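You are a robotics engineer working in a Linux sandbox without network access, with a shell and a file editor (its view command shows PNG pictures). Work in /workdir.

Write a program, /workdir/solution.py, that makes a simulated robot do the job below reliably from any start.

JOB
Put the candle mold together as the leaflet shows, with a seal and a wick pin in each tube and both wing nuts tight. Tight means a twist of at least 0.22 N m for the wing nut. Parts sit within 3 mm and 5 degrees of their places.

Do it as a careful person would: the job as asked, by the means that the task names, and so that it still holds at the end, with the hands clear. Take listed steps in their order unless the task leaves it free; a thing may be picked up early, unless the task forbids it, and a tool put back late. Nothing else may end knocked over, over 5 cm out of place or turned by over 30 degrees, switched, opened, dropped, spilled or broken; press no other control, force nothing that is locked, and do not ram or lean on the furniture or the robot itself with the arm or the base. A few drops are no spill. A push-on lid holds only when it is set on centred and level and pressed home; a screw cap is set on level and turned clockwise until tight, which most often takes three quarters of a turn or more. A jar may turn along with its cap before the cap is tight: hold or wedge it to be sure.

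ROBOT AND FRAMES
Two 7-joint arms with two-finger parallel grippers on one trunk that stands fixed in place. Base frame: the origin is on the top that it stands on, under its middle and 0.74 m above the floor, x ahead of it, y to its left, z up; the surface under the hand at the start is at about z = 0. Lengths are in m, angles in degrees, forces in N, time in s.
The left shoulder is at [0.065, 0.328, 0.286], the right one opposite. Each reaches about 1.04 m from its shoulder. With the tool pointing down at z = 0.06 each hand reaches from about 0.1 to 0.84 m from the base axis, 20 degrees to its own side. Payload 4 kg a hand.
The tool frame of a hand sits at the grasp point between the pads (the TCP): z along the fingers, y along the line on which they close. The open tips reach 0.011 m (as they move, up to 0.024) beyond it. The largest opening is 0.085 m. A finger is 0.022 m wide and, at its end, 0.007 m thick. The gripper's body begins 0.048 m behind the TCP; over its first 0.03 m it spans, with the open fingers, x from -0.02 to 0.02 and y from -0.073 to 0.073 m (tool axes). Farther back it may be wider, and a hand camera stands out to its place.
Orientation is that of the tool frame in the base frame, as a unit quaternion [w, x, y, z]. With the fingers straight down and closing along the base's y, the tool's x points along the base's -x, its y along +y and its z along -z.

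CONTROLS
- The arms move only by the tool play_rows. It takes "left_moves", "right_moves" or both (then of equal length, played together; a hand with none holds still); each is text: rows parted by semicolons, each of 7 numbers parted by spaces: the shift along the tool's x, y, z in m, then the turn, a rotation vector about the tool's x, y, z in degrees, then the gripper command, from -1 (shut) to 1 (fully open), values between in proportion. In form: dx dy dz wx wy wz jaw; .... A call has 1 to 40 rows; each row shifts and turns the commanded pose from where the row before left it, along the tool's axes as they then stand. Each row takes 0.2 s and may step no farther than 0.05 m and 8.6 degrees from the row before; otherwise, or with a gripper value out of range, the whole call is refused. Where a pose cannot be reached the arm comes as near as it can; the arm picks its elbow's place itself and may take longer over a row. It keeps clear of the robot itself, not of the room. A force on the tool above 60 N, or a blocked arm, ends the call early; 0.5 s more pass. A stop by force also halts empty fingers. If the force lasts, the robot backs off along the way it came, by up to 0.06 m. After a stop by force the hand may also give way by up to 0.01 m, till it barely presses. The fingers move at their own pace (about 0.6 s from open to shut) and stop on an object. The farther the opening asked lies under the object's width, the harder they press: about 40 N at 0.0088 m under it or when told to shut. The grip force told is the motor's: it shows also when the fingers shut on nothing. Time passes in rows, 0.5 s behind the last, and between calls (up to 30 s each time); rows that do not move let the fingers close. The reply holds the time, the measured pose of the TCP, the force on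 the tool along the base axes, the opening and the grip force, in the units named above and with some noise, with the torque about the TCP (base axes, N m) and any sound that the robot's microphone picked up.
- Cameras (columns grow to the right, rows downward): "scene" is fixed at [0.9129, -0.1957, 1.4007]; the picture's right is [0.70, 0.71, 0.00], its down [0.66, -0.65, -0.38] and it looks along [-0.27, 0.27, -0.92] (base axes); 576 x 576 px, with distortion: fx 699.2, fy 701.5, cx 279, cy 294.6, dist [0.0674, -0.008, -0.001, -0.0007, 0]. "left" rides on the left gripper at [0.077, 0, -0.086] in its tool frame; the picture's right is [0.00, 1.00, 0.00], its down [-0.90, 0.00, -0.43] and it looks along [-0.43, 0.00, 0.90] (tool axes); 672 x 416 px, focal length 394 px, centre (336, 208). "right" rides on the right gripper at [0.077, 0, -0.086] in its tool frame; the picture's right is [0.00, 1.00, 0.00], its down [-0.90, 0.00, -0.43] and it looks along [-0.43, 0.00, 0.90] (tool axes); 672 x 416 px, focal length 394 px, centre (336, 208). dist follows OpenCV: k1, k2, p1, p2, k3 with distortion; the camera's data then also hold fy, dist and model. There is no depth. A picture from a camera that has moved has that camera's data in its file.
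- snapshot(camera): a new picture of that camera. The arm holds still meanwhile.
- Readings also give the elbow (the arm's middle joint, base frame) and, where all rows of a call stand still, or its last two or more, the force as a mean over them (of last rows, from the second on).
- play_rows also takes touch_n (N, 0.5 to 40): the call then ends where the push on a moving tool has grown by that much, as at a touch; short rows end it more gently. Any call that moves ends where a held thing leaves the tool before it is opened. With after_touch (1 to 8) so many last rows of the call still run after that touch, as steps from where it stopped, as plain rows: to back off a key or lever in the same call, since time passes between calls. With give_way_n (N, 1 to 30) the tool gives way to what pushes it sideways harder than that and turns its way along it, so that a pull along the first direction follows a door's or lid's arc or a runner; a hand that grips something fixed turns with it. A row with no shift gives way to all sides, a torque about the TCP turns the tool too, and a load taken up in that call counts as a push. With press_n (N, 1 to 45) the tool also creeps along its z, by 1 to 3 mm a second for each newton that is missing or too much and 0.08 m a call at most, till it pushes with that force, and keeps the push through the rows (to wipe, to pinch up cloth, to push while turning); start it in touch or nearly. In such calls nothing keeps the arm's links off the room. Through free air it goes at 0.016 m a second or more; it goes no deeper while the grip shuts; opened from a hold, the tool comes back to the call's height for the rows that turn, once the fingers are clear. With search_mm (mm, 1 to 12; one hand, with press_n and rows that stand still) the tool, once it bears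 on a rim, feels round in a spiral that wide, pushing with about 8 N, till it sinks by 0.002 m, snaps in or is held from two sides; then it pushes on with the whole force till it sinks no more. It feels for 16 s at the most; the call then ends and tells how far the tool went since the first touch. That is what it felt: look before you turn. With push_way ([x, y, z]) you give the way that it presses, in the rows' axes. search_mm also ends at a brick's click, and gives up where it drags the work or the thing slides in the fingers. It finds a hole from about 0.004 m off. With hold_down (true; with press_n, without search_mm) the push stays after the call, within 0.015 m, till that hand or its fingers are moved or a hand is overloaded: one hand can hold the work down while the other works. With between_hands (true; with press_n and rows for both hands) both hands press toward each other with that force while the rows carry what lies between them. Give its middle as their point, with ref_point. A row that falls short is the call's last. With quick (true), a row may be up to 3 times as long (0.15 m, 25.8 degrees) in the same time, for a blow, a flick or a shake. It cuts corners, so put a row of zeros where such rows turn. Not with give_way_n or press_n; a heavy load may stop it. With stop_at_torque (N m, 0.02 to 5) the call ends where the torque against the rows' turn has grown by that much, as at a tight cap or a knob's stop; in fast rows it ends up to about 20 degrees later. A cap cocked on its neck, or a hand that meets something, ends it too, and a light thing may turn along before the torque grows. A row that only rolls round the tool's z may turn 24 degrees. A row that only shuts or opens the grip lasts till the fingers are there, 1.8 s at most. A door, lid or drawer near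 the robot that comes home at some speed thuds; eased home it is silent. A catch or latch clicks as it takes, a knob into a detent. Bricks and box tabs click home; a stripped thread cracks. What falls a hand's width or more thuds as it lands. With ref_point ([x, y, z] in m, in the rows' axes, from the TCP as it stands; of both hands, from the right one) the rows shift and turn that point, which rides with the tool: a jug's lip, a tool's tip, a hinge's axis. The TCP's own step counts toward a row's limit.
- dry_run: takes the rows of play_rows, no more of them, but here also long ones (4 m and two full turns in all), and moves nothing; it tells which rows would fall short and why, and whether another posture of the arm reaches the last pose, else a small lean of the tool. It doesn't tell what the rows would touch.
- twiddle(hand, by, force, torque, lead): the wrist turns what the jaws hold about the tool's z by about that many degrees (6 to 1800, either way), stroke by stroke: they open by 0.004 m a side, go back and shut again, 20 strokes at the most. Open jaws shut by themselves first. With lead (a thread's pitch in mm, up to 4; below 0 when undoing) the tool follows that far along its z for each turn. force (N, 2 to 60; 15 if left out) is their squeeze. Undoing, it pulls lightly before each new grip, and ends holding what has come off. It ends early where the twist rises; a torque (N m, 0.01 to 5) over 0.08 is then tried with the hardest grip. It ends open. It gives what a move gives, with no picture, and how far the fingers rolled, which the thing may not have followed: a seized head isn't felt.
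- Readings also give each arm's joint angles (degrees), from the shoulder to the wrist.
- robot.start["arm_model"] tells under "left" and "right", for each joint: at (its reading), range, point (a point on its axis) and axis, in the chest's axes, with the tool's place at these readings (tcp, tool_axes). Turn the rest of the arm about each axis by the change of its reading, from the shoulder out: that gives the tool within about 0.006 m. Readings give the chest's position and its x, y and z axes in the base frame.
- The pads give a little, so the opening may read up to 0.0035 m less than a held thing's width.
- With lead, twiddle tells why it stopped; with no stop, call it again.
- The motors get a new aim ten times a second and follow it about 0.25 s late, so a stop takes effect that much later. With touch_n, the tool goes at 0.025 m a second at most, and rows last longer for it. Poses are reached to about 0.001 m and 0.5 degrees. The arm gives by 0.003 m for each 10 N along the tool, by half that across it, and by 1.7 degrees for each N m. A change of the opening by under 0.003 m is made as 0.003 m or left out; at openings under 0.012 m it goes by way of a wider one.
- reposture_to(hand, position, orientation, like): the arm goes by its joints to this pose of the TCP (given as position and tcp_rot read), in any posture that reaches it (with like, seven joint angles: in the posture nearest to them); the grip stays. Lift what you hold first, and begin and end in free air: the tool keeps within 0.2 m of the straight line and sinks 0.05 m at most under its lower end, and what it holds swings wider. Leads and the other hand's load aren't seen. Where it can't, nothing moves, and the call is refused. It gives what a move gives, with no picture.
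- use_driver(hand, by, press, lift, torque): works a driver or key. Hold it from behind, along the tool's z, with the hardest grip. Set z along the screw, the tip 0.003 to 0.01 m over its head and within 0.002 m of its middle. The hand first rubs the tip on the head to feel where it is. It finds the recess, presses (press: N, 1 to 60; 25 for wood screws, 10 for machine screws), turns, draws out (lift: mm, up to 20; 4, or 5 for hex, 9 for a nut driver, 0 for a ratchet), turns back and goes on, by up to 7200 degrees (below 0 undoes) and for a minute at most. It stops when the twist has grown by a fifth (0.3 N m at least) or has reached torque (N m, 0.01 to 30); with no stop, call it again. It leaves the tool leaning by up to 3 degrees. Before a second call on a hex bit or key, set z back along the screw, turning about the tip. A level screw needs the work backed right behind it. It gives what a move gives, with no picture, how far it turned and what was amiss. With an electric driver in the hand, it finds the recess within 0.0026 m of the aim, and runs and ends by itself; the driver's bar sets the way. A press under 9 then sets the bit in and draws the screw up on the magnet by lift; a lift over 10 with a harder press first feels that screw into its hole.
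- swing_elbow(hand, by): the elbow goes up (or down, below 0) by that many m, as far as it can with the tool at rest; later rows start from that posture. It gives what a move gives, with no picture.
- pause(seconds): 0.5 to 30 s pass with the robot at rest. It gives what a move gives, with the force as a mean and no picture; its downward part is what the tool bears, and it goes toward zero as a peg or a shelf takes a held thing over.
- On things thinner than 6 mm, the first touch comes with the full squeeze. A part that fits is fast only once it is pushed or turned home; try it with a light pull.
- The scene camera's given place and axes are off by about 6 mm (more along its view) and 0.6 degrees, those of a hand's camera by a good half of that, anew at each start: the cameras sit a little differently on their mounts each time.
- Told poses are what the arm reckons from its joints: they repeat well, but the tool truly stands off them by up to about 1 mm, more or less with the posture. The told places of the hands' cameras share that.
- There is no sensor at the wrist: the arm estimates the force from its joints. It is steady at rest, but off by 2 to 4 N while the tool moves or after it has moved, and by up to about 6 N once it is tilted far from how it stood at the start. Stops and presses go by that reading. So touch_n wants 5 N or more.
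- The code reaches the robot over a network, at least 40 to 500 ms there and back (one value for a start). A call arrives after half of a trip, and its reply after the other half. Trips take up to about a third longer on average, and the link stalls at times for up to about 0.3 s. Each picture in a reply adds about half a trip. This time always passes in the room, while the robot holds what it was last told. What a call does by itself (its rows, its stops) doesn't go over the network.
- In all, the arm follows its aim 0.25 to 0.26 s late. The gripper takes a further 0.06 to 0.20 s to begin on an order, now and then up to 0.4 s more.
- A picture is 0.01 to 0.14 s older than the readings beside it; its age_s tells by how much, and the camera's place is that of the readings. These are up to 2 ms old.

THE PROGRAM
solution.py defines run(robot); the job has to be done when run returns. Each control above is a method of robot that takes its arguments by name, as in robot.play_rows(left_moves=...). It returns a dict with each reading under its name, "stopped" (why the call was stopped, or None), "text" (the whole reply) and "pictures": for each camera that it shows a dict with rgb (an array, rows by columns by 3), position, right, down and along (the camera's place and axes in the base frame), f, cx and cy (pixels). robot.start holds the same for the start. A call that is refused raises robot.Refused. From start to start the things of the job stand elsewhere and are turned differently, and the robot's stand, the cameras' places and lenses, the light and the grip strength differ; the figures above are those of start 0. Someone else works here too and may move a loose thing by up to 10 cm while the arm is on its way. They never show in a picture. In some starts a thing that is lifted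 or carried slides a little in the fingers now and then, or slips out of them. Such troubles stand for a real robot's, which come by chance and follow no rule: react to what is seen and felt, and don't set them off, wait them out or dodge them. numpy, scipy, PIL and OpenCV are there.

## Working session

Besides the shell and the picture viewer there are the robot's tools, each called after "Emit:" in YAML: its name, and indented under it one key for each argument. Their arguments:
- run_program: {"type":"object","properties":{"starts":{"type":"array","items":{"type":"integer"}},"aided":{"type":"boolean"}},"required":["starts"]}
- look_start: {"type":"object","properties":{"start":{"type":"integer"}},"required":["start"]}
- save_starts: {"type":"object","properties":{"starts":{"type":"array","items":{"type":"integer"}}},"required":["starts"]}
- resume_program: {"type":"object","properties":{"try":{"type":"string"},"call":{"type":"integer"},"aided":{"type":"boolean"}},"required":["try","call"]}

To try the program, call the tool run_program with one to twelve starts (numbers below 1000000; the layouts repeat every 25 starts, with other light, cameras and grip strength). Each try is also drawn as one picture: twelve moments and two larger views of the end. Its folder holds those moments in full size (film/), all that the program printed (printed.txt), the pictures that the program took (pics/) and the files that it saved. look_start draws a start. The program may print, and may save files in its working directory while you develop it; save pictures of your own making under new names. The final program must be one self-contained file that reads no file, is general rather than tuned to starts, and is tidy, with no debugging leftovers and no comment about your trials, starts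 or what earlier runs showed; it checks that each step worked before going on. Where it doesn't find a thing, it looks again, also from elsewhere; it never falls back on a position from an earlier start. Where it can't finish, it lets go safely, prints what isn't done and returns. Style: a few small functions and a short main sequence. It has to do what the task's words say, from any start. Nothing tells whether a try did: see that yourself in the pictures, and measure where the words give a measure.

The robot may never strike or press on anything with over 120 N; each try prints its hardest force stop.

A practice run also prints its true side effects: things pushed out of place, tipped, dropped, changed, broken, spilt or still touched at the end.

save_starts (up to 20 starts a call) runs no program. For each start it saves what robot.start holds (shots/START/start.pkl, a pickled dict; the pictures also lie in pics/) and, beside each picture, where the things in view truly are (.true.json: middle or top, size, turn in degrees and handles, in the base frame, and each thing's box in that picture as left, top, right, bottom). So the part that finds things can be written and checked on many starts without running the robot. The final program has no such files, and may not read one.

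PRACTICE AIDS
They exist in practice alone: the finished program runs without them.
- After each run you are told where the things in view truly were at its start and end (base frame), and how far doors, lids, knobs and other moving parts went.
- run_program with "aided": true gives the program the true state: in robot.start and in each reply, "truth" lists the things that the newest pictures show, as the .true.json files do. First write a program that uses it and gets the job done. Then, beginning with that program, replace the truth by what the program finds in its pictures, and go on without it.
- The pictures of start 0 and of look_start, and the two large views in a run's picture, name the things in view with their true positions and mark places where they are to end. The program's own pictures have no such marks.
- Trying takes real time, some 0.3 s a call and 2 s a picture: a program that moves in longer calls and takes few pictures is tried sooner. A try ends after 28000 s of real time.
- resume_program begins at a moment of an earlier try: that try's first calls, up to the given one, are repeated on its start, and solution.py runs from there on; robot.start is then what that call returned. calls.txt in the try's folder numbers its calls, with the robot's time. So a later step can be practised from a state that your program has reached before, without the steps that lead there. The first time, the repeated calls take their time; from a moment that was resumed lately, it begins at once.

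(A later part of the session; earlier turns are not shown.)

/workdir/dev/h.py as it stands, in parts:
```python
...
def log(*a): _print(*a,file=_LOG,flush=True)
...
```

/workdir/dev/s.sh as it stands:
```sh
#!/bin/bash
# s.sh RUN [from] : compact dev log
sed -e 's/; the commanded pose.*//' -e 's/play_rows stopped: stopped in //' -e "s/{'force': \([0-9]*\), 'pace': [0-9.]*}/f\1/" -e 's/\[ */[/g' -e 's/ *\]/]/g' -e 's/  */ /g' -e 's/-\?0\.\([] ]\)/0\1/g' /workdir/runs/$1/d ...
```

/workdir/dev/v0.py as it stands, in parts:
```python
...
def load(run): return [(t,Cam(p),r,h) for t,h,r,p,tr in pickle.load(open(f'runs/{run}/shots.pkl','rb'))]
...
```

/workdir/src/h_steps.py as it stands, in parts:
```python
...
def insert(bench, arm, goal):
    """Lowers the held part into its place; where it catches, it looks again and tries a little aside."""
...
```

```bash
cd /workdir && bash dev/s.sh 028_start1 | awk '{n=substr($1,2)+0} (n>=690 && n<=850)' | grep "offset_of" | cut -c1-60 | paste - - - ; bash dev/s.sh 028_start1 | awk '{n=substr($1,2)+0} (n>=860 && n<=1290)' | cut -c1-130 | grep -v "inspect\|back_off\|set_down" | head -90
```

```text
#696 1371s offset_of_mold [0 0 0] 0.34	#703 1380s offset_of_mold [0 0 0] 0.33	#709 1388s offset_of_mold [0 0 0] 0.37
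#715 1396s offset_of_mold [0 0 0] 0.35	#721 1404s offset_of_mold [0 0 0] 0.28	#729 1414s offset_of_mold [0 0 0] 0.30
#737 1423s offset_of_mold [0 0 0] 0.34	#743 1431s offset_of_mold [0 0 0] 0.30	#813 1555s offset_of_mold [0 0 0] 0.38
#820 1564s offset_of_mold [0 0 0] 0.25	#827 1572s offset_of_mold [0 0 0] 0.30	#835 1582s offset_of_mold [0 0 0] 0.27
#843 1592s offset_of_mold [0 0 0] 0.33		
#864 1620s fit_in_place tube n2 0.71 d [0 0.1 -1.3] err [0.1 -0.8 -1.7] tilt 2.0/0
#893 1664s recognise 14 views: seal 0 wick pin 0 tube 0 pan 1 washer 2 wing nut 2
#893 1664s ===== 17 straighten wick pin
#898 1682s fit_in_place wick pin n2 0.63 d [0 0 0] err [0.6 -0.9 -0.7] tilt 4.5/4
#903 1692s fit_in_place wick pin n1 0.60 d [0 0 0] err [0.6 -1.5 -0.6] tilt 2.2/4
#908 1700s fit_in_place wick pin n1 0.61 d [0 0 0] err [0.5 -1.1 -0.6] tilt 1.9/3
#908 1700s ===== 18 straighten wick pin
#913 1711s fit_in_place wick pin n2 0.66 d [0 0 0] err [-0.2 -0.4 -0.6] tilt 3.1/4
#918 1721s fit_in_place wick pin n1 0.64 d [0 0 0] err [-0.4 0 -0.6] tilt 1.9/2
#918 1721s ===== 19 straighten wick pin
#923 1734s fit_in_place wick pin n2 0.64 d [0 0 0] err [-0.2 -1. -0.7] tilt 3.6/4
#928 1743s fit_in_place wick pin n1 0.61 d [0 0 0] err [-0.3 -1.1 -0.6] tilt 1.9/3
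#928 1743s ===== 20 straighten wick pin
#932 1748s fit_in_place wick pin n2 0.62 d [0 0 0] err [0.4 -0.6 -0.6] tilt 3.3/4
#937 1758s fit_in_place wick pin n1 0.59 d [0 0 0] err [0.3 -1.6 -0.6] tilt 2.1/4
#942 1766s fit_in_place wick pin n1 0.56 d [0 0 0] err [1.1 -0.8 -0.6] tilt 2.5/3
#947 1774s fit_in_place wick pin n1 0.51 d [0 0 0] err [0.7 -0.7 -0.6] tilt 2.3/4
#951 1782s ===== 21 install pan
#951 1782s choose s0/d6.5 pan direct l e6.8 (3.4/16 3.4/16) a0 lean 0>0 roll 83>81 at [0.539 0.071 0.024]
#960 1799s grasp width 54.0 tool err d [-0.2 0.4 0] r [0.1 -0.1 -0.2]
#963 1803s check_load [0.22, 0.85, 0.55] w 54.0 grip d [0.3 -0.3 8.3] r [0 0.3 0.1] err [-0.9 -0.4 0] tilt 0.4/0
#965 1804s check_load [0.81, 0.82, 0.83] w 54.0 grip d [-0.1 0 0.1] r [0.1 0.2 0] err [-0.8 -0.1 0] tilt 0.5/0
#965 1804s offset_of_mold [0 0 0] 0.83
#968 1810s feel f6 above 10.7 xy [0.1 0.6] F [-0.2 0.6 -2.6] touch
#971 1813s check_load [0.63, 0.78, 0.9] w 54.0 grip d [0.5 -0.1 0.1] r [0.1 -2.5 -0.1] err [-0.8 -0.4 -0.1] tilt 2.0/3
#971 1813s offset_of_mold [0 0 0] 0.90
#975 1820s feel f6 above 10.2 xy [0.2 0.5] F [0.8 0.6 -1.8] touch
#978 1822s check_load [0.59, 0.66, 0.92] w 54.0 grip d [0.6 0 -0.1] r [0 -2.8 0] err [-0.6 -0.5 0.1] tilt 2.9/3
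#978 1822s offset_of_mold [0 0 0] 0.92
#982 1829s feel f6 above 11.6 xy [-0.9 -1.1] F [0.1 -1.2 -2.1] touch
#986 1833s check_load [0.5, 0.53, 0.91] w 54.0 grip d [0.5 0 -0.1] r [0 -3.2 -0.1] err [-0.7 -0.3 -0.3] tilt 3.2/4
#986 1833s offset_of_mold [0 0 0] 0.91
#990 1839s feel f6 above 18.4 xy [0.2 -0.1] F [1.4 0.1 -1.3] touch
#994 1842s check_load [0.88, 0.89, 0.9] w 54.0 grip d [0 0 -0.1] r [0 0.1 0] err [-0.7 -0.5 -0.4] tilt 0.4/1
#994 1842s offset_of_mold [0 0 0] 0.90
#998 1848s feel f6 above 18.3 xy [0.4 -0.1] F [0.8 -0.3 -2.7] touch
#1001 1851s check_load [0.87, 0.87, 0.88] w 54.0 grip d [0 0 0] r [-0.1 0.1 0] err [-0.5 -0.6 0] tilt 0.3/1
#1001 1851s offset_of_mold [0 0 0] 0.88
#1005 1859s feel f6 above 1.8 xy [-0.4 0.5] F [-0.1 1. 2.5] 
#1008 1862s fit_in_place pan n1 0.58 d [-2.2 1.1 0.3] err [-0.6 -0.6 -0.3] tilt 0.3/0
#1008 1862s ===== 22 install washer
#1008 1862s choose s0/d4.0 washer direct l e3.6 (2.0/16 1.6/16) a0 lean 0>0 roll 1>-81 at [0.312 -0.209 0.021]
#1017 1886s grasp width 23.9 tool err d [0 0 0.2] r [0.1 0.1 -0.1]
#1019 1889s CHAOS washer
#1020 1891s install TROUBLE chaos
#1031 1905s fit_in_place washer n2 0.13 d [-1.8 1.1 -0.4] err [19.1 234.5 119.9] tilt 0.0/180
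#1060 1946s recognise 14 views: seal 0 wick pin 0 tube 0 pan 0 washer 2 wing nut 2
#1060 1946s choose s0/d1.0 washer direct l e3.7 (3.6/16 1.6/16) a0 lean 0>0 roll 42>-81 at [0.345 -0.21 0.01]
#1071 1980s feel f6 above 5.3 xy [0.2 -0.7] F [-0.6 0.5 0.7] touch
#1073 1982s grasp width 23.9 tool err d [1.1 1.8 -1.1] r [0.1 0 0.2]
#1076 1988s check_load [0.46, 0.48, 0.48] w 23.9 grip d [0.3 -1.7 -0.2] r [0 0 0] err [-0.7 1.2 -0.9] tilt 0.2/180
#1078 1990s check_load [0.52, 0.52, 0.5] w 23.9 grip d [0.2 -0.3 -0.3] r [0 0.1 0] err [0.1 0.5 -0.4] tilt 0.2/180
#1078 1990s offset_of_mold [0 0 0] 0.26
#1082 1996s feel f6 above 15.3 xy [0 0.2] F [1.4 0.1 0.2] touch
#1085 1998s check_load [0.54, 0.54, 0.53] w 23.9 grip d [0.1 0 -0.1] r [0 0 0] err [-0.4 1. 0] tilt 0.3/180
#1085 1998s offset_of_mold [0 0 0] 0.30
#1089 2004s feel f6 above 15.6 xy [0.4 0.1] F [1. -0.5 -1.1] touch
#1092 2007s check_load [0.53, 0.54, 0.52] w 23.9 grip d [0 0 0] r [0 0 0] err [-0.1 0.5 0.4] tilt 0.3/180
#1092 2007s offset_of_mold [-0.7 2.1 0] 0.89
#1094 2011s feel f6 above 14.4 xy [0.9 0.8] F [-0.2 -0.1 0.8] touch
#1098 2014s check_load [0.5, 0.5, 0.51] w 23.9 grip d [0.1 0 -0.2] r [0 0 0] err [-0.1 0.7 0.4] tilt 0.4/180
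#1098 2014s offset_of_mold [-0.6 1.8 0] 0.52
#1102 2021s feel f6 above 14.9 xy [-0.6 -1.1] F [0.1 -1.2 0.9] touch
#1106 2024s check_load [0.53, 0.53, 0.52] w 23.9 grip d [-0.3 0 0.4] r [0 0 0] err [-0.3 0.9 0] tilt 0.3/179
#1106 2024s offset_of_mold [0 0 0] 0.24
#1110 2031s feel f6 above 14.3 xy [1. 0.5] F [-0.5 -0.2 0.3] touch
#1114 2034s check_load [0.52, 0.52, 0.51] w 23.9 grip d [0 0 0] r [0 0 0] err [0 0.4 0.1] tilt 0.3/180
#1114 2034s offset_of_mold [0 0 0] 0.30
#1118 2041s feel f6 above 15.7 xy [0.4 -0.3] F [0.3 1.5 -1.] touch
#1122 2044s check_load [0.54, 0.54, 0.52] w 23.9 grip d [0.2 0 -0.2] r [0 0 0] err [-0.5 0.3 -0.1] tilt 0.4/179
#1122 2044s offset_of_mold [-0.6 2. 0] 0.89
#1125 2049s feel f6 above 15.7 xy [-0.2 0.2] F [1.1 -0.4 1.5] touch
#1129 2053s check_load [0.51, 0.51, 0.5] w 23.9 grip d [0 0 0] r [0 0 0] err [-0.1 0.5 -0.5] tilt 0.2/180
#1129 2053s offset_of_mold [0 0 0] 0.31
#1133 2059s feel f6 above 15.8 xy [0.6 0.3] F [3.3 0.9 0.9] touch
#1134 2060s insert TROUBLE the washer does not go into its place
#1134 2060s install TROUBLE the washer does not go into its place
#1139 2076s feel f6 above 1.6 xy [-0.3 0.8] F [-0.2 0.9 2.9] 
#1150 2091s fit_in_place washer n2 0.11 d [-1.7 1.2 -0.3] err [20.2 233.6 119.9] tilt 0.0/180
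#1178 2131s recognise 14 views: seal 0 wick pin 0 tube 0 pan 0 washer 2 wing nut 2
#1188 2158s feel f6 above 5.3 xy [0.1 -0.4] F [-0.9 0.6 -0.3] touch
#1190 2160s grasp width 23.9 tool err d [0.5 1. -1.2] r [0.1 0.3 -0.1]
#1193 2166s check_load [0.47, 0.47, 0.45] w 23.2 grip d [0.5 -1. 0] r [0 0 0] err [-0.6 0.6 -0.1] tilt 0.2/180
#1196 2168s check_load [0.51, 0.51, 0.5] w 23.2 grip d [0.1 0 -0.1] r [0 0.1 0] err [-0.3 1.1 -0.1] tilt 0.4/179
#1196 2168s offset_of_mold [0 0 0] 0.32
#1200 2175s feel f6 above 14.6 xy [-0.3 1.] F [2.1 0.3 0.2] touch
#1203 2177s check_load [0.49, 0.49, 0.47] w 23.2 grip d [0 0 -0.1] r [0 0 0] err [-0.2 0.3 -0.3] tilt 0.3/180
#1203 2177s offset_of_mold [-0.5 2.1 0] 0.89
#1207 2186s feel f6 above 2.6 xy [-0.1 -0.3] F [0.7 0.2 0.5] touch
#1210 2188s fit_in_place washer n1 0.59 d [-0.7 1.9 0.1] err [0.2 0.3 -0.7] tilt 0.0/180
```

```bash
cd /workdir && cat src/c_vision.py dev/dv.py tmp/v.py
```

```text
# ---------------------------------------------------------------- pictures

def colour_masks(rgb):
    """Sorts the pixels by the ratios of their channels, which shading leaves nearly alone."""
    smooth = cv2.GaussianBlur(rgb, (0, 0), 0.7) + 4
    rg, gb = np.log(smooth[..., 0] / smooth[..., 1]), np.log(smooth[..., 1] / smooth[..., 2])
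    light = smooth.mean(axis=2)
    red = (rg > 0.5) & (rg - gb > 0.28)
    brass = (gb - rg > 0.38) & (gb > 0.45) & (rg < 0.22 + 0.2 * gb)
    green = (rg < -0.07) & (gb - rg > 0.2)
    grey = ~green & (gb < 0.19) & (rg < 0.16)
    copper = ~red & ~brass & (rg > 0.34) & (gb > 0.5)
    white = grey & (light > 130)
    rough = cv2.blur(abs(rgb.mean(axis=2) - cv2.blur(light, (5, 5))), (15, 15)) > 7
    return {"red": red, "brass": brass, "green": green, "copper": copper, "grey": grey, "white": white,
            "dark": grey & (light < 100), "black": light < 55,
            "wood": ~(red | brass | green | grey | copper) & (light > 85),
            "ridge": (cv2.morphologyEx(light, cv2.MORPH_TOPHAT, np.ones((7, 7))) > 0.22 * light) & (gb < 0.3),
            "print": rough & (cv2.blur(white.astype(np.float32), (15, 15)) > 0.35)}


def white_balance(picture):
    """Gains for the three channels that give the mat its usual green."""
    smooth = cv2.GaussianBlur(picture["rgb"].astype(np.float32), (0, 0), 1.5) + 4
    rg, gb = np.log(smooth[..., 0] / smooth[..., 1]), np.log(smooth[..., 1] / smooth[..., 2])
    mat = (gb - rg > 0.24) & (rg < -0.03)
    return np.exp([-0.19 - np.median(rg[mat]), 0, np.median(gb[mat]) - 0.165]) if mat.mean() > 0.01 else np.ones(3)


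def camera_frame(picture):
    axes = np.column_stack([picture["right"], picture["down"], picture["along"]])
    return pose(picture["position"], Rotation.from_matrix(axes).as_matrix())


class View:
    """A picture with the pose of its camera and a mask of what the hand hides."""

    def __init__(self, picture, tint=1.0, correction=np.eye(4)):
        self.rgb = (picture["rgb"] * tint).astype(np.float32)
        self.masks = colour_masks(self.rgb)
        self.told = camera_frame(picture)
        self.frame = self.told @ correction
        self.focal = np.array([picture["f"], picture.get("fy", picture["f"])], float)
        self.centre = np.array([picture["cx"], picture["cy"]], float)
        self.lens = np.append(np.asarray(picture.get("dist", ()), float), np.zeros(5))[:5]
        self.hidden = np.zeros(self.rgb.shape[:2], np.uint8)

    @property
    def eye(self):
        return self.frame[:3, 3]

    def bend(self, flat):
        if not self.lens.any():
            return flat
        k1, k2, p1, p2, k3 = self.lens
        x, y = flat[..., 0], flat[..., 1]
        r2 = np.minimum(x * x + y * y, 2.0)
        gain = 1 + r2 * (k1 + r2 * (k2 + r2 * k3))
        return np.stack([x * gain + 2 * p1 * x * y + p2 * (r2 + 2 * x * x),
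                         y * gain + p1 * (r2 + 2 * y * y) + 2 * p2 * x * y], axis=-1)

    def pixels(self, points):
        local = (points - self.eye) @ self.frame[:3, :3]
        return self.centre + self.focal * self.bend(local[..., :2] / np.maximum(local[..., 2:], 0.005))

    def on_level(self, pixel, height):
        """The point at this height that the pixel shows."""
        flat = seen = (np.asarray(pixel, float) - self.centre) / self.focal
        for _ in range(5):
            flat = flat + seen - self.bend(flat)
        ray = self.frame[:3, :3] @ np.append(flat, 1)
        return self.eye + ray * (height - self.eye[2]) / min(ray[2], -1e-3)

    def scale(self, point):
        """Pixels to the metre at this point."""
        return self.focal[0] / max((point - self.eye) @ self.frame[:3, 2], 0.02)

    def sample(self, image, pixels):
        spots = pixels.reshape(len(pixels), -1, 2).astype(np.float32)
        values = cv2.remap(image.astype(np.float32, copy=False), spots, None, cv2.INTER_LINEAR)
        return values.reshape(pixels.shape[:-1] + image.shape[2:])

    def cells(self, pixels):
        """The nearest columns and rows, and whether they show the room."""
        height, width = self.hidden.shape
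        columns, rows = (np.clip(pixels[..., k] + 0.5, 0, size - 1).astype(int) for k, size in enumerate((width, height)))
        inside = (columns > 3) & (columns < width - 4) & (rows > 3) & (rows < height - 4)
        return columns, rows, inside & (self.hidden[rows, columns] == 0)

    def shows(self, pixels):
        return self.cells(pixels)[2]

    def silhouette(self, solids, frame):
        mask = np.zeros_like(self.hidden)
        for solid in solids:
            hull = cv2.convexHull(np.int32(np.clip(self.pixels(carry(frame, solid)), -4000, 4000) * 8))
            cv2.fillConvexPoly(mask, hull, 1, shift=3)
        return mask

    def hide(self, solids, frame, margin=3):
        self.hidden |= cv2.dilate(self.silhouette(solids, frame), np.ones((2 * margin + 1,) * 2, np.uint8))


def hull_points(view, solid, frame):
    """Evenly spaced points on a solid's outline, their outward normals, and the outline in pixels."""
    pixels = view.pixels(carry(frame, solid))
    order = cv2.convexHull(pixels.astype(np.float32), returnPoints=False).ravel()
    order = np.append(order, order[0])
    sides = np.diff(pixels[order], axis=0)
    lengths = np.linalg.norm(sides, axis=1) + 1e-9
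    normals = np.c_[sides[:, 1], -sides[:, 0]] / lengths[:, None]
    marks = np.append(0, np.cumsum(lengths))
    count = int(np.clip(marks[-1] / 2.5, 16, 160))
    along = (np.arange(count) + 0.5) * marks[-1] / count
    k = np.searchsorted(marks, along) - 1
    part = ((along - marks[k]) / lengths[k])[:, None]
    return solid[order[k]] * (1 - part) + solid[order[k + 1]] * part, normals[k], (pixels[order[:-1]], normals)


def contour(view, shape, frame):
    """Points of the shape that show as edges, their normals in the picture, and which lie on its outline."""
    hulls = [hull_points(view, solid, frame) for solid in shape.solids]
    found = []
    for own, (points, normals, _) in enumerate(hulls):
        pixels, free = view.pixels(carry(frame, points)), np.ones(len(points), bool)
        for other, (_, _, (corners, outward)) in enumerate(hulls):
            if other != own:
                free &= (pixels @ outward.T - (corners * outward).sum(axis=1)).max(axis=1) > 0.3 * np.sign(own - other)
        found.append((points[free], normals[free], np.ones(free.sum(), bool)))
    eye = carry(inverse(frame), view.eye)
    for x, y, z, radius, facing, hole in shape.circles:
        centre = MM * np.array([x, y, z])
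        if facing * unit(eye - centre)[2] > 0.2:
            steps = int(np.clip(2.5 * radius * MM * view.scale(carry(frame, centre)), 12, 80))
            points = lathe((radius, z), at=(x, y), steps=steps)
            pixels = view.pixels(carry(frame, points))
            tangents = np.roll(pixels, -1, axis=0) - np.roll(pixels, 1, axis=0)
            normals = hole * facing * np.c_[tangents[:, 1], -tangents[:, 0]]
            found.append((points, normals / (np.linalg.norm(normals, axis=1)[:, None] + 1e-9), np.zeros(steps, bool)))
    points, normals, outer = (np.concatenate(column) for column in zip(*found))
    shown = view.shows(view.pixels(carry(frame, points)))
    return points[shown], normals[shown], outer[shown]


def nearest_edges(view, shape, pixels, normals, outer, reach):
    """For each point: the offset along its normal to the likeliest edge, and that edge's weight."""
    offsets = np.arange(-reach - 1.5, reach + 1.6, 0.5)
    lines = pixels[:, None] + offsets[:, None] * normals[:, None]
    aside = np.c_[-normals[:, 1], normals[:, 0]][:, None]
    profile = sum(view.sample(view.rgb, lines + k * aside) for k in (-1, 0, 1)) / 3
    step = profile[:, 3:] - profile[:, :-3]
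    strength, offsets = np.linalg.norm(step, axis=2), (offsets[3:] + offsets[:-3]) / 2
    score = np.sqrt(strength) * np.exp(-0.25 * (offsets / reach) ** 2)
    gate = np.ones_like(score)
    if shape.colour in view.masks:
        spots = pixels[:, None] + offsets[:, None] * normals[:, None]
        inside, outside = (view.sample(view.masks[shape.colour], spots + k * normals[:, None]) for k in (-2, 2.5))
        gate[outer] = (0.25 + 0.75 * inside * (1 - 0.7 * outside))[outer]
    gate[~outer] = np.where(step.sum(axis=2) < 0, 1, 0.25)[~outer] if shape is not PAN else 1
    peaks = (strength[:, 1:-1] >= strength[:, 2:]) & (strength[:, 1:-1] > strength[:, :-2])
    rows, k = np.arange(len(pixels)), ((score * gate)[:, 1:-1] * peaks).argmax(axis=1) + 1
    before, at, after = (strength[rows, k + d] for d in (-1, 0, 1))
    fine = np.clip(0.25 * (before - after) / np.minimum(before - 2 * at + after, -1e-6), -0.25, 0.25)
    return offsets[k] + fine, peaks[rows, k - 1] * gate[rows, k] * np.clip((at - 8) / 16, 0, 1)


def adjust(sights, spread, reach):
    """Finds the numbers that bring the outlines onto the pictures' edges.

    sights are (view, shape, numbers -> pose); spread says how far from zero each number is expected.
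    Returns the numbers and the share of the outlines that lies on edges.
    """
    numbers, spread, share = np.zeros(len(spread)), np.maximum(spread, 1e-7), 0.0
    for width in [max(reach * 0.6 ** k, 2.0) for k in range(int(np.log(max(reach, 2) / 2) / 0.51) + 4)]:
        slopes, gaps, hits = [np.diag(1 / spread)], [-numbers / spread], []
        for view, shape, place in sights:
            points, normals, outer = contour(view, shape, place(numbers))
            if len(points) < 6:
                continue
            pixels = view.pixels(carry(place(numbers), points))
            offsets, weights = nearest_edges(view, shape, pixels, normals, outer, width)
            hits.append(weights * (abs(offsets) < 1.2))
            weights = np.sqrt(weights) / (1 + (2 * offsets / width) ** 2) / (0.5 * width)
            moved = [view.pixels(carry(place(numbers + step), points)) - pixels for step in 1e-6 * np.eye(len(spread))]
            slopes.append(np.einsum("kij,ij,i->ik", moved, normals, weights) / 1e-6)
            gaps.append(offsets * weights)
        if not hits:
            return numbers, 0.0
        numbers = numbers + np.linalg.lstsq(np.vstack(slopes), np.concatenate(gaps), rcond=None)[0]
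        share = np.concatenate(hits).mean()
    return numbers, share


def locate(views, shape, guess, shift, tilt, reach=6, axes=None):
    """Refines a pose; shift (mm) and tilt (degrees) bound it along and about the given axes (else its own)."""
    pivot = pose(carry(guess, shape.solids[0].mean(axis=0)), (guess if axes is None else axes)[:3, :3])
    rest = inverse(pivot) @ guess

    def place(numbers):
        return pivot @ nudge(numbers) @ rest

    spread = np.append(MM * np.broadcast_to(shift, 3), np.radians(np.broadcast_to(tilt, 3)))
    numbers, share = adjust([(view, shape, place) for view in views], spread, reach)
    return place(numbers), share
import sys,pickle,json,os,glob
sys.path.insert(0,'/workdir/dev')
def load_src(*names):
    g={'__name__':'sol'}
    import types; m=types.ModuleType('sol'); sys.modules['sol']=m
    for f in sorted(glob.glob('/workdir/src/*.py')):
        if not names or os.path.basename(f)[0] in names: exec(compile(open(f).read(),f,'exec'),m.__dict__)
    return m
sol=load_src(*os.environ.get('SRC','').split()); globals().update({k:v for k,v in sol.__dict__.items() if not k.startswith('__')})
np.set_printoptions(precision=4,suppress=True,linewidth=160)
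def toolpose(r,h):
    w,x,y,z=r[h+'_tcp_rot']; return pose(r[h+'_position'],Rotation.from_quat([x,y,z,w]).as_matrix())
def shots(run,corr=None):
    out=[]
    for t,h,r,p,tr in pickle.load(open(f'/workdir/runs/{run}/shots.pkl','rb')):
        v=View(p,correction=np.eye(4) if not corr else corr[h]); v.tag=t; v.h=h; v.r=r; v.truth=tr; v.tool=toolpose(r,h)
        v.hide(finger_solids(r[h+'_gripper_width']),v.tool); out.append(v)
    return out
def overlay(v,items,k=4,size=400,centre=None,mask=False):
    if centre is None: centre=v.pixels(carry(items[0][1],items[0][0].solids[0].mean(0)))
    if np.isscalar(size): size=(size,size)
    o=np.array(size)/2-np.array(centre)*k
    rgb=v.rgb.clip(0,255).astype(np.uint8).copy()
    if mask: rgb[v.hidden>0,2]=160
    im=cv2.warpAffine(rgb,np.float32([[k,0,o[0]],[0,k,o[1]]]),tuple(size),flags=cv2.INTER_CUBIC)
    for sh,F in items:
        P,n,outer=contour(v,sh,F)
        for u in v.pixels(carry(F,P))*k+o:
            cv2.circle(im,(int(u[0]*16),int(u[1]*16)),12 if k>1.5 else 6,(0,255,255),-1,cv2.LINE_AA,4)
    return im
def grid(ims,cols,f='/workdir/tmp/o.png'):
    h=max(i.shape[0] for i in ims); w=max(i.shape[1] for i in ims); rows=(len(ims)+cols-1)//cols
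    W=np.zeros((rows*h,cols*w,3),np.uint8)
    for k,i in enumerate(ims): W[k//cols*h:k//cols*h+i.shape[0],k%cols*w:k%cols*w+i.shape[1]]=i
    cv2.imwrite(f,W[...,::-1])
def label(im,t): cv2.putText(im,t,(3,14),0,.45,(255,255,0),1,cv2.LINE_AA); return im
def rect(v,F,a,b,ra,rb,k=10,g=2,lab=2):
    s=np.arange(ra[0],ra[1],1/k); t=np.arange(rb[0],rb[1],1/k)
    P=carry(F,MM*(s[None,:,None]*a+t[:,None,None]*b))
    im=cv2.remap(v.rgb.clip(0,255).astype(np.uint8),v.pixels(P).astype(np.float32),None,cv2.INTER_CUBIC); ov=im.copy()
    for q in range(-400,400,g):
        x=int(round((q-ra[0])*k)); y=int(round((q-rb[0])*k))
        cv2.line(ov,(x,0),(x,9999),(0,255,255),1); cv2.line(ov,(0,y),(9999,y),(0,255,255),1)
    im=cv2.addWeighted(im,.75,ov,.25,0)
    for q in range(-400,400,g*lab):
        x=int(round((q-ra[0])*k)); y=int(round((q-rb[0])*k))
        cv2.putText(im,str(q),(x+1,12),0,.4,(255,0,255),1); cv2.putText(im,str(q),(1,y-1),0,.4,(255,0,255),1)
    return im
def desc(F): return 'p %s tilt %.1f toward %.0f yaw %.1f'%(np.round(F[:3,3]*1000,1),angle_between(F[:3,2],Z),heading(F[:3,2]),heading(F[:3,0]))
def readlog(run):
    from PIL import Image
    d=glob.glob(f'/workdir/runs/{run}')[0]; out=[]
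    with open(d+'/log.pkl','rb') as f:
        while True:
            try: out.append(pickle.load(f))
            except Exception: break
    files=sorted(glob.glob(d+'/pics/*.png'),key=lambda f:int(os.path.basename(f).split('_')[0])); k=0
    first=[f for f in files if os.path.basename(f).startswith('000_')]; rest=[f for f in files if f not in first]
    if out[0][0]: k=len(out[0][3]['pictures'])
    for n,name,args,r in out:
        if not isinstance(r,dict): continue
        for cam,p in r['pictures'].items():
            if name=='start':
                f=d+f'/pics/000_{cam}.png'
                if not os.path.exists(f): continue
            else:
                while k<len(rest) and not rest[k].endswith(cam+'.png'): k+=1
                if k>=len(rest): continue
                f=rest[k]; k+=1
            p['rgb']=np.array(Image.open(f).convert('RGB')); p['file']=f
    return out
def alltruth(log):
    T=[]
    for n,name,args,r in log:
        tr=r.get('truth') if isinstance(r,dict) else None
        for t in (tr['things'] if isinstance(tr,dict) else tr or []):
            if not any(u['name']==t['name'] and np.linalg.norm(np.subtract(u['centre'],t['centre']))<.004 for u in T): T.append(t)
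    return T
SURVEYS=['017_start%d'%s for s in (0,2,4,5,6,7,9,10,13,15,16,23)]
def survey(run):
    import types
    log=readlog(run); S=types.SimpleNamespace(log=log,truth=alltruth(log),views={'left':[],'right':[],'scene':[]})
    st=log[0][3]; S.arms={h:sol.Arm(types.SimpleNamespace(start=st),h) for h in ('left','right')}
    for n,name,args,r in log:
        if isinstance(r,dict) and 'left_position' in r: last=r
        if name=='snapshot':
            h=args['camera']; p=r['pictures'][h]
            if h=='scene': v=View(p,white_balance(p))
            else:
                v=View(p,S.arms[h].tint); v.hide(finger_solids(last[h+'_gripper_width']),v.told@inverse(S.arms[h].mount))
            v.n=n; S.views[h].append(v)
    return S
def calibrate0(views,base,spread):
    def seen_by(view):
        return lambda n: view.frame@inverse(nudge(n[:6]))@inverse(view.frame)@base@nudge([*n[6:9],0,0,n[9]])
    n,share=adjust([(v,BASE,seen_by(v)) for v in views],[.004]*3+[.006]*3+spread,12)
    for v in views: v.frame=v.frame@nudge(n[:6])
    return nudge(n[:6]),base@nudge([*n[6:9],0,0,n[9]])
def prepared(run):
    S=survey(run); sv=S.views['scene']
    sc,B=sweep(sv,BOARD_MARKS,pose([.5,.0,.009]),(.4,.5),.008,np.arange(0,360,3))[0]
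    sl,L=sweep(sv,LEAFLET_MARKS,pose([*B[:2,3],0])@turn(Z,heading(sv[0].eye-B[:3,3])+90),(.45,.45),.007,np.arange(-110,111,3))[0]
    V=S.views['left'][:5]
    sc,B1=sweep(V,BOARD_MARKS,B,(.05,.05),.004,np.arange(-6,7))[0]
    C,S.B=calibrate0(V,B1,[.01,.01,.0005,.02]); S.L=S.B@inverse(B)@L; S.B0=B; S.B1=B1
    for v in S.views['left']: v.frame=v.told@C; v.hide(LEAFLET,S.L)
    S.V=S.views['left']
    C,S.B=calibrate0(S.V,S.B,[.01,.01,.0005,.02]); S.C=C
    def floor(P):
        q=carry(inverse(S.B),P); return np.where((abs(q[...,0])<.4)&(abs(q[...,1]+.03)<.14),S.B[2,3],S.B[2,3]-.009)
    S.floor=floor
    return S
NAMES={SEAL:'rubber seal',PIN:'wick pin',TUBE:'mold tube',PAN:'pouring pan',WASHER:'fiber washer',NUT:'wing nut'}
def runviews(run,calls=None):
    log=readlog(run); st=pickle.load(open(sorted(glob.glob(f'/workdir/runs/{run}/state_*.pkl'))[0],'rb')); A={a['side']:a for a in st['arms']}; V={}; last=None; truth=None
    for n,name,args,r in log:
        if not isinstance(r,dict): continue
        if 'left_gripper_width' in r: last=r
        if name=='snapshot' and args['camera']!='scene' and (calls is None or n in calls):
            h=args['camera']; v=View(r['pictures'][h],A[h]['tint'],A[h]['correction']); v.tool=v.told@inverse(A[h]['mount']); v.hide(finger_solids(last[h+'_gripper_width']),v.tool)
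            tr=r.get('truth'); v.things=tr['things'] if isinstance(tr,dict) else tr or []; V[n]=v
    return st,V
import sys; sys.path.insert(0,'dev')
from dv import *
log=readlog(sys.argv[1]); ims=[]
crop=os.environ.get('CROP')
for n,name,args,r in log:
    if name=='snapshot' and str(n) in sys.argv[2:]:
        im=r['pictures'][args['camera']]['rgb'].copy()
        if crop: im=cv2.resize(im[150:400,186:486],None,fx=1.5,fy=1.5,interpolation=cv2.INTER_CUBIC)
        ims.append(label(im,str(n)))
grid(ims,3 if crop else 2)
```

```bash
cd /workdir && for r in 028_start1 028_start10 028_start21 026_start49 026_start33 026_start32 026_start27 024_start4 024_start5 024_start13; do echo $r; bash dev/s.sh $r | grep calibrate | cut -c10-130 | tail -2;  python - <<EOF
import re,numpy as np
L=[l for l in open('runs/$r/dev.txt') if 'offset_of_mold' in l or '=====' in l]
out=[];cur=None
for l in L:
    if '=====' in l: cur=l.split()[-1]; first=True; continue
    m=re.search(r'\[(.*)\] (\S+)',l); v=[float(x) for x in m.group(1).split()]
    if first and cur!='pan': out.append('%s(%.1f,%.1f|%s)'%(cur[0],v[0],v[1],m.group(2)[1:])); first=False
print(' '.join(out))
EOF
done
```

```text
028_start1
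calibrate left n19 base p [447.7 134.1 8.5] tilt 0.0>0 yaw 54.3 corr d [0.6 -0.4 2.1] r [0.2 0 -0.2]
calibrate right n5 base p [447.5 134.4 8.5] tilt 0.0>0 yaw 54.2 corr d [-1. 0.4 -6.5] r [0.1 0 -0.3]
s(0.4,-0.1|.83) s(0.2,-0.2|.79) s(-0.2,-0.3|.82) s(0.3,-0.3|.77) p(1.1,-0.5|.74) p(0.9,-0.6|.74) p(1.0,-0.7|.80) p(0.0,0.0|.00) t(-1.3,2.0|.83) t(-1.3,2.1|.43) t(-2.0,1.7|.42) t(-0.0,0.0|.34) w(0.0,0.0|.26) w(0.0,-0.0|.24)
028_start10
calibrate left n19 base p [448. 89.3 8.3] tilt 0.0>0 yaw 53.1 corr d [2.1 4.7 -2.8] r [0 -0.3 0.3]
calibrate right n5 base p [448.9 89.6 8.3] tilt 0.0>0 yaw 53.1 corr d [0.7 1.8 -7.3] r [0.3 0.3 0]
s(-1.0,0.1|.81) s(-1.5,-0.4|.81) s(-1.3,-0.5|.83) s(-1.2,-0.2|.80) p(0.3,-0.9|.78) p(0.2,-1.0|.71) p(0.2,-0.8|.72) p(0.2,-0.9|.82) t(-0.6,-0.2|.91) t(-1.1,-0.4|.76) t(-1.1,-0.3|.77) t(-0.5,-0.5|.60) w(0.1,0.7|.96) w(-0.5,-0.4|.95) n(-0.6,0.1|.48) n(0.7,-1.7|.68)
028_start21
calibrate left n19 base p [478.3 121.3 8.8] tilt 0.0>0 yaw 41.6 corr d [1.5 2.9 -6.7] r [0 0.5 -0.2]
calibrate right n5 base p [478.8 121. 8.8] tilt 0.0>0 yaw 41.6 corr d [-3.2 -5. -3.1] r [0 0.2 -0.1]
s(-0.8,0.1|.86) s(-0.9,0.4|.84) s(-0.5,0.3|.84) s(-0.5,0.4|.83) p(0.6,-0.5|.78) p(0.7,-0.3|.77) p(0.7,-0.0|.80) p(0.0,0.0|.00) t(-0.2,0.1|.85) t(-0.2,0.3|.76) t(-0.0,0.3|.57) t(-0.2,-0.0|.74) w(-0.5,0.2|.81) w(0.0,0.0|.00) n(0.0,-1.8|.88) n(0.0,0.0|.30)
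026_start49
calibrate left n19 base p [401.5 83.9 8.9] tilt 0.0>0 yaw 41.0 corr d [-3.3 -1.9 5.] r [0 0.1 0.3]
calibrate right n5 base p [402.7 83.7 8.9] tilt 0.0>0 yaw 41.0 corr d [2.2 -1.7 2.1] r [-0.1 -0.2 0.2]
s(-1.1,-0.2|.85) s(-1.0,-0.2|.81) s(-1.0,0.1|.77) s(-1.1,0.4|.69) p(-0.1,-1.0|.80) p(-0.5,-1.0|.82) p(-0.2,-0.7|.82) p(-0.2,-0.3|.79) t(-1.1,-0.0|.79) t(-1.1,-0.1|.66) t(-1.2,-0.2|.71) t(-0.9,-0.1|.60) w(0.3,1.0|.00) w(-0.4,0.5|.92) n(-0.6,-1.4|.00) n(0.6,-1.6|.54)
026_start33
calibrate left n19 base p [415. 65.4 9.2] tilt 0.0>0 yaw 38.2 corr d [4.3 -1.2 -0.4] r [0 0.1 -0.1]
calibrate right n5 base p [414.7 64.8 9.2] tilt 0.0>0 yaw 38.2 corr d [-0.4 0.5 2.6] r [0.5 0.2 -0.3]
s(0.2,0.5|.84) s(0.3,-0.1|.81) s(0.2,0.2|.80) s(0.4,-0.2|.50) p(1.2,-0.4|.76) p(1.0,-0.4|.74) p(1.1,-0.3|.77) p(1.1,-0.2|.76) t(0.5,0.1|.71) t(0.6,0.1|.75) t(0.6,0.2|.62) t(0.6,0.2|.88) w(1.3,0.5|.88) w(0.7,0.2|.94) n(0.2,-2.3|.70) n(1.5,-1.4|.70)
026_start32
calibrate left n19 base p [432.6 69.3 9.1] tilt 0.0>0 yaw 34.0 corr d [1.8 1.3 -12.4] r [0 -0.3 0.2]
calibrate right n5 base p [432.5 69.4 9.1] tilt 0.0>0 yaw 34.0 corr d [1.8 0.8 0.2] r [-0.1 0.3 0.2]
s(-0.4,-0.6|.86) s(-0.1,-0.2|.82) s(-0.3,-0.1|.84) s(-0.2,-0.1|.69) p(1.4,-0.9|.80) p(1.1,-1.1|.79) p(1.0,-1.0|.80) p(1.3,-0.2|.78) t(0.1,-0.5|.81) t(-0.1,-0.3|.72) t(0.2,-0.4|.48) t(0.6,-0.5|.66) w(0.4,-0.0|.86) w(0.0,0.0|.00) n(-0.2,-1.7|.00) n(0.9,-1.6|.88)
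026_start27
calibrate left n19 base p [488.1 79. 9.3] tilt 0.0>0 yaw 34.4 corr d [2. 3.8 -2.6] r [0 0.6 -0.5]
calibrate right n5 base p [487.9 79.6 9.3] tilt 0.0>0 yaw 34.4 corr d [1.8 -0.5 -5.6] r [0.2 -0.1 0.3]
s(-0.0,-0.9|.86) s(0.1,-0.8|.87) s(-0.2,-1.0|.81) s(0.0,-0.9|.68) p(1.5,-1.1|.78) p(0.7,-1.3|.77) p(1.5,-0.6|.82) p(1.5,-1.0|.68) t(0.3,-0.9|.75) t(0.4,-0.8|.73) t(0.3,-0.8|.76) t(0.5,-0.8|.81) w(0.8,-0.2|.82) w(0.0,0.0|.00) n(0.7,-0.9|.52) n(-0.0,0.1|.51)
024_start4
calibrate left n19 base p [486. 81.5 8.3] tilt 0.0>0 yaw 36.0 corr d [-1.1 -1.9 -8.7] r [0.2 -0.2 -0.3]
calibrate right n5 base p [485.9 81.4 8.3] tilt 0.0>0 yaw 36.0 corr d [4.4 1.9 -9.3] r [-0.4 0.2 -0.1]
s(-0.1,0.3|.86) s(0.2,-0.1|.82) s(0.2,0.0|.77) s(0.8,0.1|.85) p(0.9,-0.5|.79) p(1.1,-0.2|.83) p(0.9,-0.4|.76) p(1.5,-0.9|.73) t(0.3,0.4|.83) t(0.2,0.2|.74) t(0.2,0.1|.67) t(0.7,0.1|.59) w(0.4,-0.0|.96) w(0.0,0.0|.00) n(0.6,-1.5|.87) n(0.3,-0.2|.44)
024_start5
calibrate left n19 base p [471.3 123.2 9.1] tilt 0.0>0 yaw 46.0 corr d [2.7 1.6 4.4] r [0 -0.1 0]
calibrate right n5 base p [471.7 122.8 9.1] tilt 0.0>0 yaw 46.0 corr d [-1.2 -0.4 1.4] r [0.5 -0.2 0]
s(-0.4,0.2|.84) s(-0.5,0.2|.82) s(-0.4,0.1|.80) s(-0.1,0.2|.68) p(0.2,-0.4|.63) p(0.2,-0.2|.79) p(0.7,-0.1|.80) p(0.7,-0.0|.78) t(-0.2,0.3|.91) t(-0.2,0.3|.66) t(-0.2,0.2|.69) t(-0.0,0.2|.89) w(0.6,0.6|.96) w(-0.4,0.1|.86) n(0.5,-0.8|.52) n(0.8,-1.4|.70)
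024_start13
calibrate left n19 base p [470.9 163.9 9.] tilt 0.0>0 yaw 52.1 corr d [0.8 -1.3 -1.3] r [0 0.2 -0.1]
calibrate right n5 base p [470.2 164.5 9.] tilt 0.0>0 yaw 52.1 corr d [1.7 3.4 -1.9] r [0.1 -0.1 0.1]
s(0.2,-0.7|.85) s(0.3,-0.9|.83) s(0.2,-0.7|.85) s(0.4,-0.8|.76) p(1.5,-0.4|.70) p(1.7,-0.7|.79) p(1.6,-1.0|.80) p(0.9,-0.3|.52) t(0.6,-0.7|.75) t(0.8,-0.6|.72) t(0.7,-0.6|.69) t(1.2,-0.5|.79) w(1.6,0.5|.00) w(0.2,-0.1|.93) n(0.8,0.1|.50) n(0.0,0.0|.36)
```

```bash
cd /workdir && cat > tmp/probes.py <<'EOF'
import re,sys
for r in sys.argv[1:]:
    out=[];cur=None
    for l in open(f'runs/{r}/dev.txt'):
        if '=====' in l:
            if 'install' in l: out.append([l.split()[-1][:2],0])
        elif 'offset_of_mold' in l: out[-1][1]+=1
    print(r,' '.join('%s%d'%tuple(o) for o in out))
EOF
python tmp/probes.py 028_start1 028_start10 028_start21 026_start49 026_start33 026_start32 026_start27 024_start4 024_start5 024_start13
python - <<'EOF'
import sys; sys.path.insert(0,'dev')
import pickle,numpy as np
f=open('runs/028_start1/log.pkl','rb'); last={}
names=set()
while True:
    try: n,name,a,r=pickle.load(f)
    except: break
    if isinstance(r,dict) and r.get('truth'):
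        tr=r['truth']; tr=tr['things'] if isinstance(tr,dict) else tr
        for t in tr:
            names.add(t['name'])
            if t['name'] not in ('rubber seal','wick pin','mold tube','pouring pan','fiber washer','wing nut'):
                k=(tuple(t['centre']),t.get('turn'))
                if last.get(t['name'])!=k and n<500 and 'stool' not in t['name']: print(n,t['name'],k)
                last[t['name']]=k
print(names)
EOF
ls runs/028_start1; tail -5 runs/028_start1/printed.txt; grep -h "left the tool" runs/02[2-8]*/dev.txt | grep -v TROUBLE | wc -l
```

```text
028_start1 se1 se1 se1 se1 pi1 pi1 pi1 pi1 tu1 tu1 tu1 tu13 pa6 wa10 wa16
028_start10 se1 se1 se1 se1 pi1 pi1 pi1 pi1 tu1 tu1 tu1 tu1 pa1 wa1 wa1 nu1 nu1
028_start21 se1 se1 se1 se1 pi1 pi1 pi1 pi7 tu1 tu1 tu1 tu1 pa1 wa1 wa1 nu1 nu1
026_start49 se1 se1 se1 se1 pi1 pi1 pi1 pi1 tu1 tu1 tu1 tu1 pa1 wa1 wa1 nu1 nu1
026_start33 se1 se1 se1 se1 pi1 pi1 pi1 pi1 tu1 tu1 tu1 tu1 pa1 wa1 wa12 nu1 nu1
026_start32 se1 se1 se1 se1 pi1 pi1 pi1 pi1 tu1 tu1 tu1 tu1 pa1 wa1 wa1 nu1 nu1
026_start27 se1 se1 se1 se1 pi1 pi1 pi1 pi1 tu1 tu1 tu1 tu1 pa2 wa4 wa1 nu1 nu1
{'fiber washer', 'pouring pan', 'wing nut', 'rubber seal', 'mold tube', 'wick pin'}
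calls.txt
dev.txt
film
film.png
log.pkl
pics
printed.txt
solution.py
state_1008.pkl
state_1210.pkl
state_125.pkl
state_1393.pkl
state_198.pkl
state_221.pkl
state_244.pkl
state_253.pkl
state_261.pkl
state_269.pkl
state_277.pkl
state_298.pkl
state_317.pkl
state_339.pkl
state_58.pkl
state_597.pkl
state_622.pkl
state_649.pkl
state_677.pkl
state_893.pkl
state_908.pkl
state_918.pkl
state_928.pkl
state_951.pkl
  File "solution.py", line 1722, in limited
    if _G['troubles']>LIMIT: raise RuntimeError('too many troubles')
                             ^^^^^^^^^^^^^^^^^^^^^^^^^^^^^^^^^^^^^^^
RuntimeError: too many troubles

12Traceback (most recent call last):
  File "/workdir/tmp/probes.py", line 7, in <module>
    elif 'offset_of_mold' in l: out[-1][1]+=1
                                ~~~^^^^
IndexError: list index out of range
```

```bash
cd /workdir && for d in runs/0[12]*; do r=$(basename $d); [ -f $d/dev.txt ] && grep -B3 "stopped.*left the tool" $d/dev.txt | grep -v TROUBLE | awk -v r=$r '/grasp width/{w=$5; n=$1} /left the tool/{print r, "grasp",n,"w",w, $1,$5,$6,$7}' ; done; bash dev/s.sh 028_start21 | awk '/===== 12 /,/===== 13 /' | cut -c1-140 | tail -42
```

```text
020_start0 grasp  w  #535 in row 26
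020_start0 grasp  w  #587 in row 1
020_start0 grasp #635 w 36.0 #637 in row 24
020_start0 grasp #635 w 36.0 <run_path>.Trouble: was stopped: stopped
021_start13 grasp #175 w 35.7 #180 in row 5
022_start0 grasp #700 w 4.0 #701 in row 4
023_start9 grasp  w  #91 in row 1
023_start9 grasp  w  T was stopped: stopped
023_start9 grasp #292 w 36.0 #294 in row 6
023_start9 grasp #292 w 36.0 T was stopped: stopped
026_start32 grasp #510 w 22.8 #511 in row 3
026_start32 grasp #883 w 4.1 #884 in row 4
026_start33 grasp  w  #679 in row 1
026_start33 grasp #844 w 36.3 #846 in row 4
028_start1 grasp #479 w 12.7 #480 in row 4
028_start10 grasp  w  #167 in row 1
028_start21 grasp #357 w 12.8 #358 in row 4
#401 870s choose s4/d5.0 wick pin DOWN88 l e-1.4 (3.6/16 3.4/16) a90 lean 4>2 roll 23>59 at [0.722 0.294 0.013]
#404 884s inspect n1 [0.79] 0.82 moved d [-0.4 0.1 0] r [0 0.1 -4.8] err [-0.8 0.7 -0.6] tilt 88.0/88
#407 892s feel f6 above 4.6 xy [0 0] F [-0.5 0.4 0.5] touch
#409 895s grasp width 12.8 tool err d [0.8 -0.5 -1.4] r [-0.2 0.1 -0.2]
#414 912s feel f6 above 0.9 xy [0.8 0.3] F [-0.9 0.4 -0.5] 
#416 915s set_down 
#421 924s inspect n2 [0.84, 0.8] 0.81 moved d [1.1 1.4 -0.2] r [0 1.3 7.4] err [-0.1 0.7 0.3] tilt 87.9/88
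#421 924s choose s0/d3.0 wick pin DOWN88 l e-1.8 (3.4/16 3.3/16) a82 lean 9>5 roll 60>45 at [0.402 -0.129 0.013]
#425 944s inspect n1 [0.85] 0.83 moved d [-0.5 -0.9 0.2] r [0.1 -0.4 -0.5] err [-0.6 0.3 0.4] tilt 88.0/88
#427 949s feel f6 above 5.7 xy [0 -0.7] F [-2. 0.5 1.] touch
#429 952s grasp width 12.8 tool err d [0.4 0.8 -1.7] r [0.2 0.1 -0.1]
#433 968s feel f6 above 1.3 xy [-0.2 -0.1] F [-0.4 0.2 1.8] 
#435 970s set_down 
#439 977s inspect n2 [0.8, 0.87] 0.88 moved d [0.1 1.2 0] r [0 0.4 -1.7] err [-0.6 -0.4 0.4] tilt 88.0/88
#439 977s choose s-7/d3.0 wick pin direct l e-2.6 (3.0/16 2.5/16) a52 lean 36>52 roll 45>87 at [0.755 0.187 0.013]
#444 991s inspect n1 [0.54] 0.54 moved d [-0.4 -0.1 0] r [0 0.1 3.1] err [-0.9 -0.6 0.4] tilt 88.0/88
#447 998s feel f6 above 5.1 xy [0.6 -0.1] F [0.4 1.3 0.8] touch
#449 1000s grasp width 13.1 tool err d [-1.1 0.2 -2.1] r [-0.1 0.3 0]
#455 1010s check_load [0.56, 0.82] w 12.8 grip d [6.4 -0.1 -7.5] r [0 0 0] err [2.3 9. -0.4] tilt 0.2/1
#458 1018s check_load [0.78, 0.8] w 12.8 grip d [0.2 0 -0.2] r [0 0 0] err [2.9 9.8 0.4] tilt 0.0/1
#458 1018s offset_of_mold [0 0 0] 0.00
#460 1022s feel f6 above 18.9 xy [1. -0.6] F [2.1 -0.2 0.6] touch
#463 1024s check_load [0.78, 0.77] w 12.8 grip d [0 -0.1 -0.1] r [0 0 0] err [2.7 8.6 0.6] tilt 0.0/0
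#463 1024s offset_of_mold [0 0 0] 0.00
#467 1031s feel f6 above 19.2 xy [0.5 -0.3] F [-0.3 -0.9 -0.7] touch
#470 1034s check_load [0.79, 0.79] w 12.8 grip d [-0.1 0 0.1] r [0 0 0] err [3.1 9.1 -0.1] tilt 0.5/0
#470 1034s offset_of_mold [0 0 0] 0.00
#472 1038s feel f6 above 20.7 xy [0.6 -0.1] F [0.6 0 -0.2] touch
#476 1042s check_load [0.8, 0.76] w 12.8 grip d [0.1 0 -0.3] r [0 0 0] err [2.6 8.2 0] tilt 0.0/1
#476 1042s offset_of_mold [0 0 0] 0.00
#480 1049s feel f6 above 17.7 xy [0.6 0] F [1.2 0.3 0.3] touch
#484 1053s check_load [0.74, 0.74] w 12.8 grip d [-0.2 0 0.1] r [0 0 0] err [3.3 7.8 0.1] tilt 0.2/2
#484 1053s offset_of_mold [0 0 0] 0.00
#488 1059s feel f6 above 19.3 xy [0.4 -0.7] F [0.1 -0.5 -0.7] touch
#492 1063s check_load [0.81, 0.81] w 12.8 grip d [-0.1 0 0] r [0 0 0] err [2.5 8.1 0.3] tilt 0.1/2
#492 1063s offset_of_mold [0 0 0] 0.00
#495 1068s feel f6 above 19.2 xy [0.2 0] F [-0.1 0.5 -0.3] touch
#499 1072s check_load [0.78, 0.78] w 12.8 grip d [0 0 0] r [0 0 0] err [2.9 7.1 -0.1] tilt 0.1/2
#499 1072s offset_of_mold [0 0 0] 0.00
#501 1078s feel f6 above 5.2 xy [0.1 -0.6] F [1. -0.5 -0.8] touch
#504 1082s fit_in_place wick pin n1 0.81 d [0 0 0] err [-0.5 -0.1 -0.3] tilt 3.4/4
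#504 1082s ===== 13 install tube
```

```bash
cd /workdir && python tmp/v.py 028_start21 455 458 && cp tmp/o.png tmp/o1.png && python tmp/v.py 028_start1 580 583 && python - <<'EOF'
import cv2,numpy as np
a=cv2.imread('tmp/o1.png'); b=cv2.imread('tmp/o.png'); cv2.imwrite('tmp/o.png',np.vstack([a,b]))
EOF
bash dev/s.sh 028_start10 | grep -A60 "CHAOS wick" | grep "choose\|check_load\|feel\|TROUBLE\|=====" | cut -c1-140 | head -24
```

```text
#391 760s install TROUBLE chaos
#441 839s check_load [0.92, 0.92] w 12.7 grip d [-0.1 0.2 -0.4] r [0 0 0] err [-0.2 0.4 -0.2] tilt 0.4/0
#443 845s check_load [0.89, 0.88] w 12.7 grip d [0 0.1 -0.1] r [0 0 0] err [0 0.4 -0.2] tilt 0.2/1
#447 853s feel f6 above 2.3 xy [0.3 0] F [-2.1 0.5 7.3] 
#450 856s ===== 12 install wick pin
#462 874s check_load [0.89, 0.88] w 12.7 grip d [0.2 0.4 -0.5] r [0 0 0] err [-0.1 -0.4 -0.6] tilt 0.4/1
#464 880s check_load [0.95, 0.95] w 12.7 grip d [-0.6 0 1.1] r [0 0 0] err [-0.3 0.5 -1.] tilt 0.1/1
#468 887s feel f6 above 1.1 xy [0.6 -0.2] F [-1.6 0.5 4.3] 
#471 890s ===== 13 install tube
#471 890s choose s0/d12.5 tube direct l e5.9 (3.7/16 2.7/16) a7 lean 8>7 roll 2>-39 at [0.265 -0.148 0.058]
#484 913s check_load [0.83, 0.66, 0.66] w 40.0 grip d [-0.2 -0.3 0.4] r [-0.4 -0.1 0] err [-0.5 0.4 -1.4] tilt 0.9/1
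#489 921s check_load [0.73, 0.54, 0.54] w 40.0 grip d [-0.2 0 0.4] r [0 -0.1 0] err [-0.5 0.6 -1.7] tilt 0.3/0
#492 928s feel f6 above 0.7 xy [-0.1 -0.1] F [-0.2 0.1 5.8] 
#495 930s ===== 14 install tube
#495 930s choose s0/d12.5 tube direct l e5.6 (3.8/16 1.8/16) a0 lean 0>0 roll -3>43 at [0.245 -0.051 0.058]
#508 954s check_load [0.82, 0.86, 0.88] w 38.9 grip d [-0.1 0.8 -0.1] r [0.3 0 0] err [-1.1 0 -0.4] tilt 0.4/0
#513 963s check_load [0.83, 0.82, 0.69] w 38.9 grip d [-0.1 0 0] r [0 0 0] err [-0.3 0.1 -0.7] tilt 0.0/0
#517 970s feel f6 above 1.7 xy [0.2 -0.6] F [1.4 -1.4 4.5] 
#520 973s ===== 15 install tube
#532 997s check_load [0.82, 0.81, 0.82] w 40.0 grip d [-0.1 0.3 -0.3] r [-0.1 -0.1 0] err [-0.9 -0.6 -0.4] tilt 0.1/0
#537 1006s check_load [0.83, 0.83, 0.67] w 40.0 grip d [-0.1 0 0] r [0 0 0] err [-0.8 -0.3 -0.2] tilt 0.1/0
#541 1013s feel f6 above 1.8 xy [-0.3 -0.1] F [-0.1 -0.2 3.2] touch
#544 1016s ===== 16 install tube
#544 1016s choose s0/d12.5 tube direct l e5.0 (3.6/16 2.5/16) a15 lean 15>15 roll 2>60 at [0.796 0.372 0.048]
```

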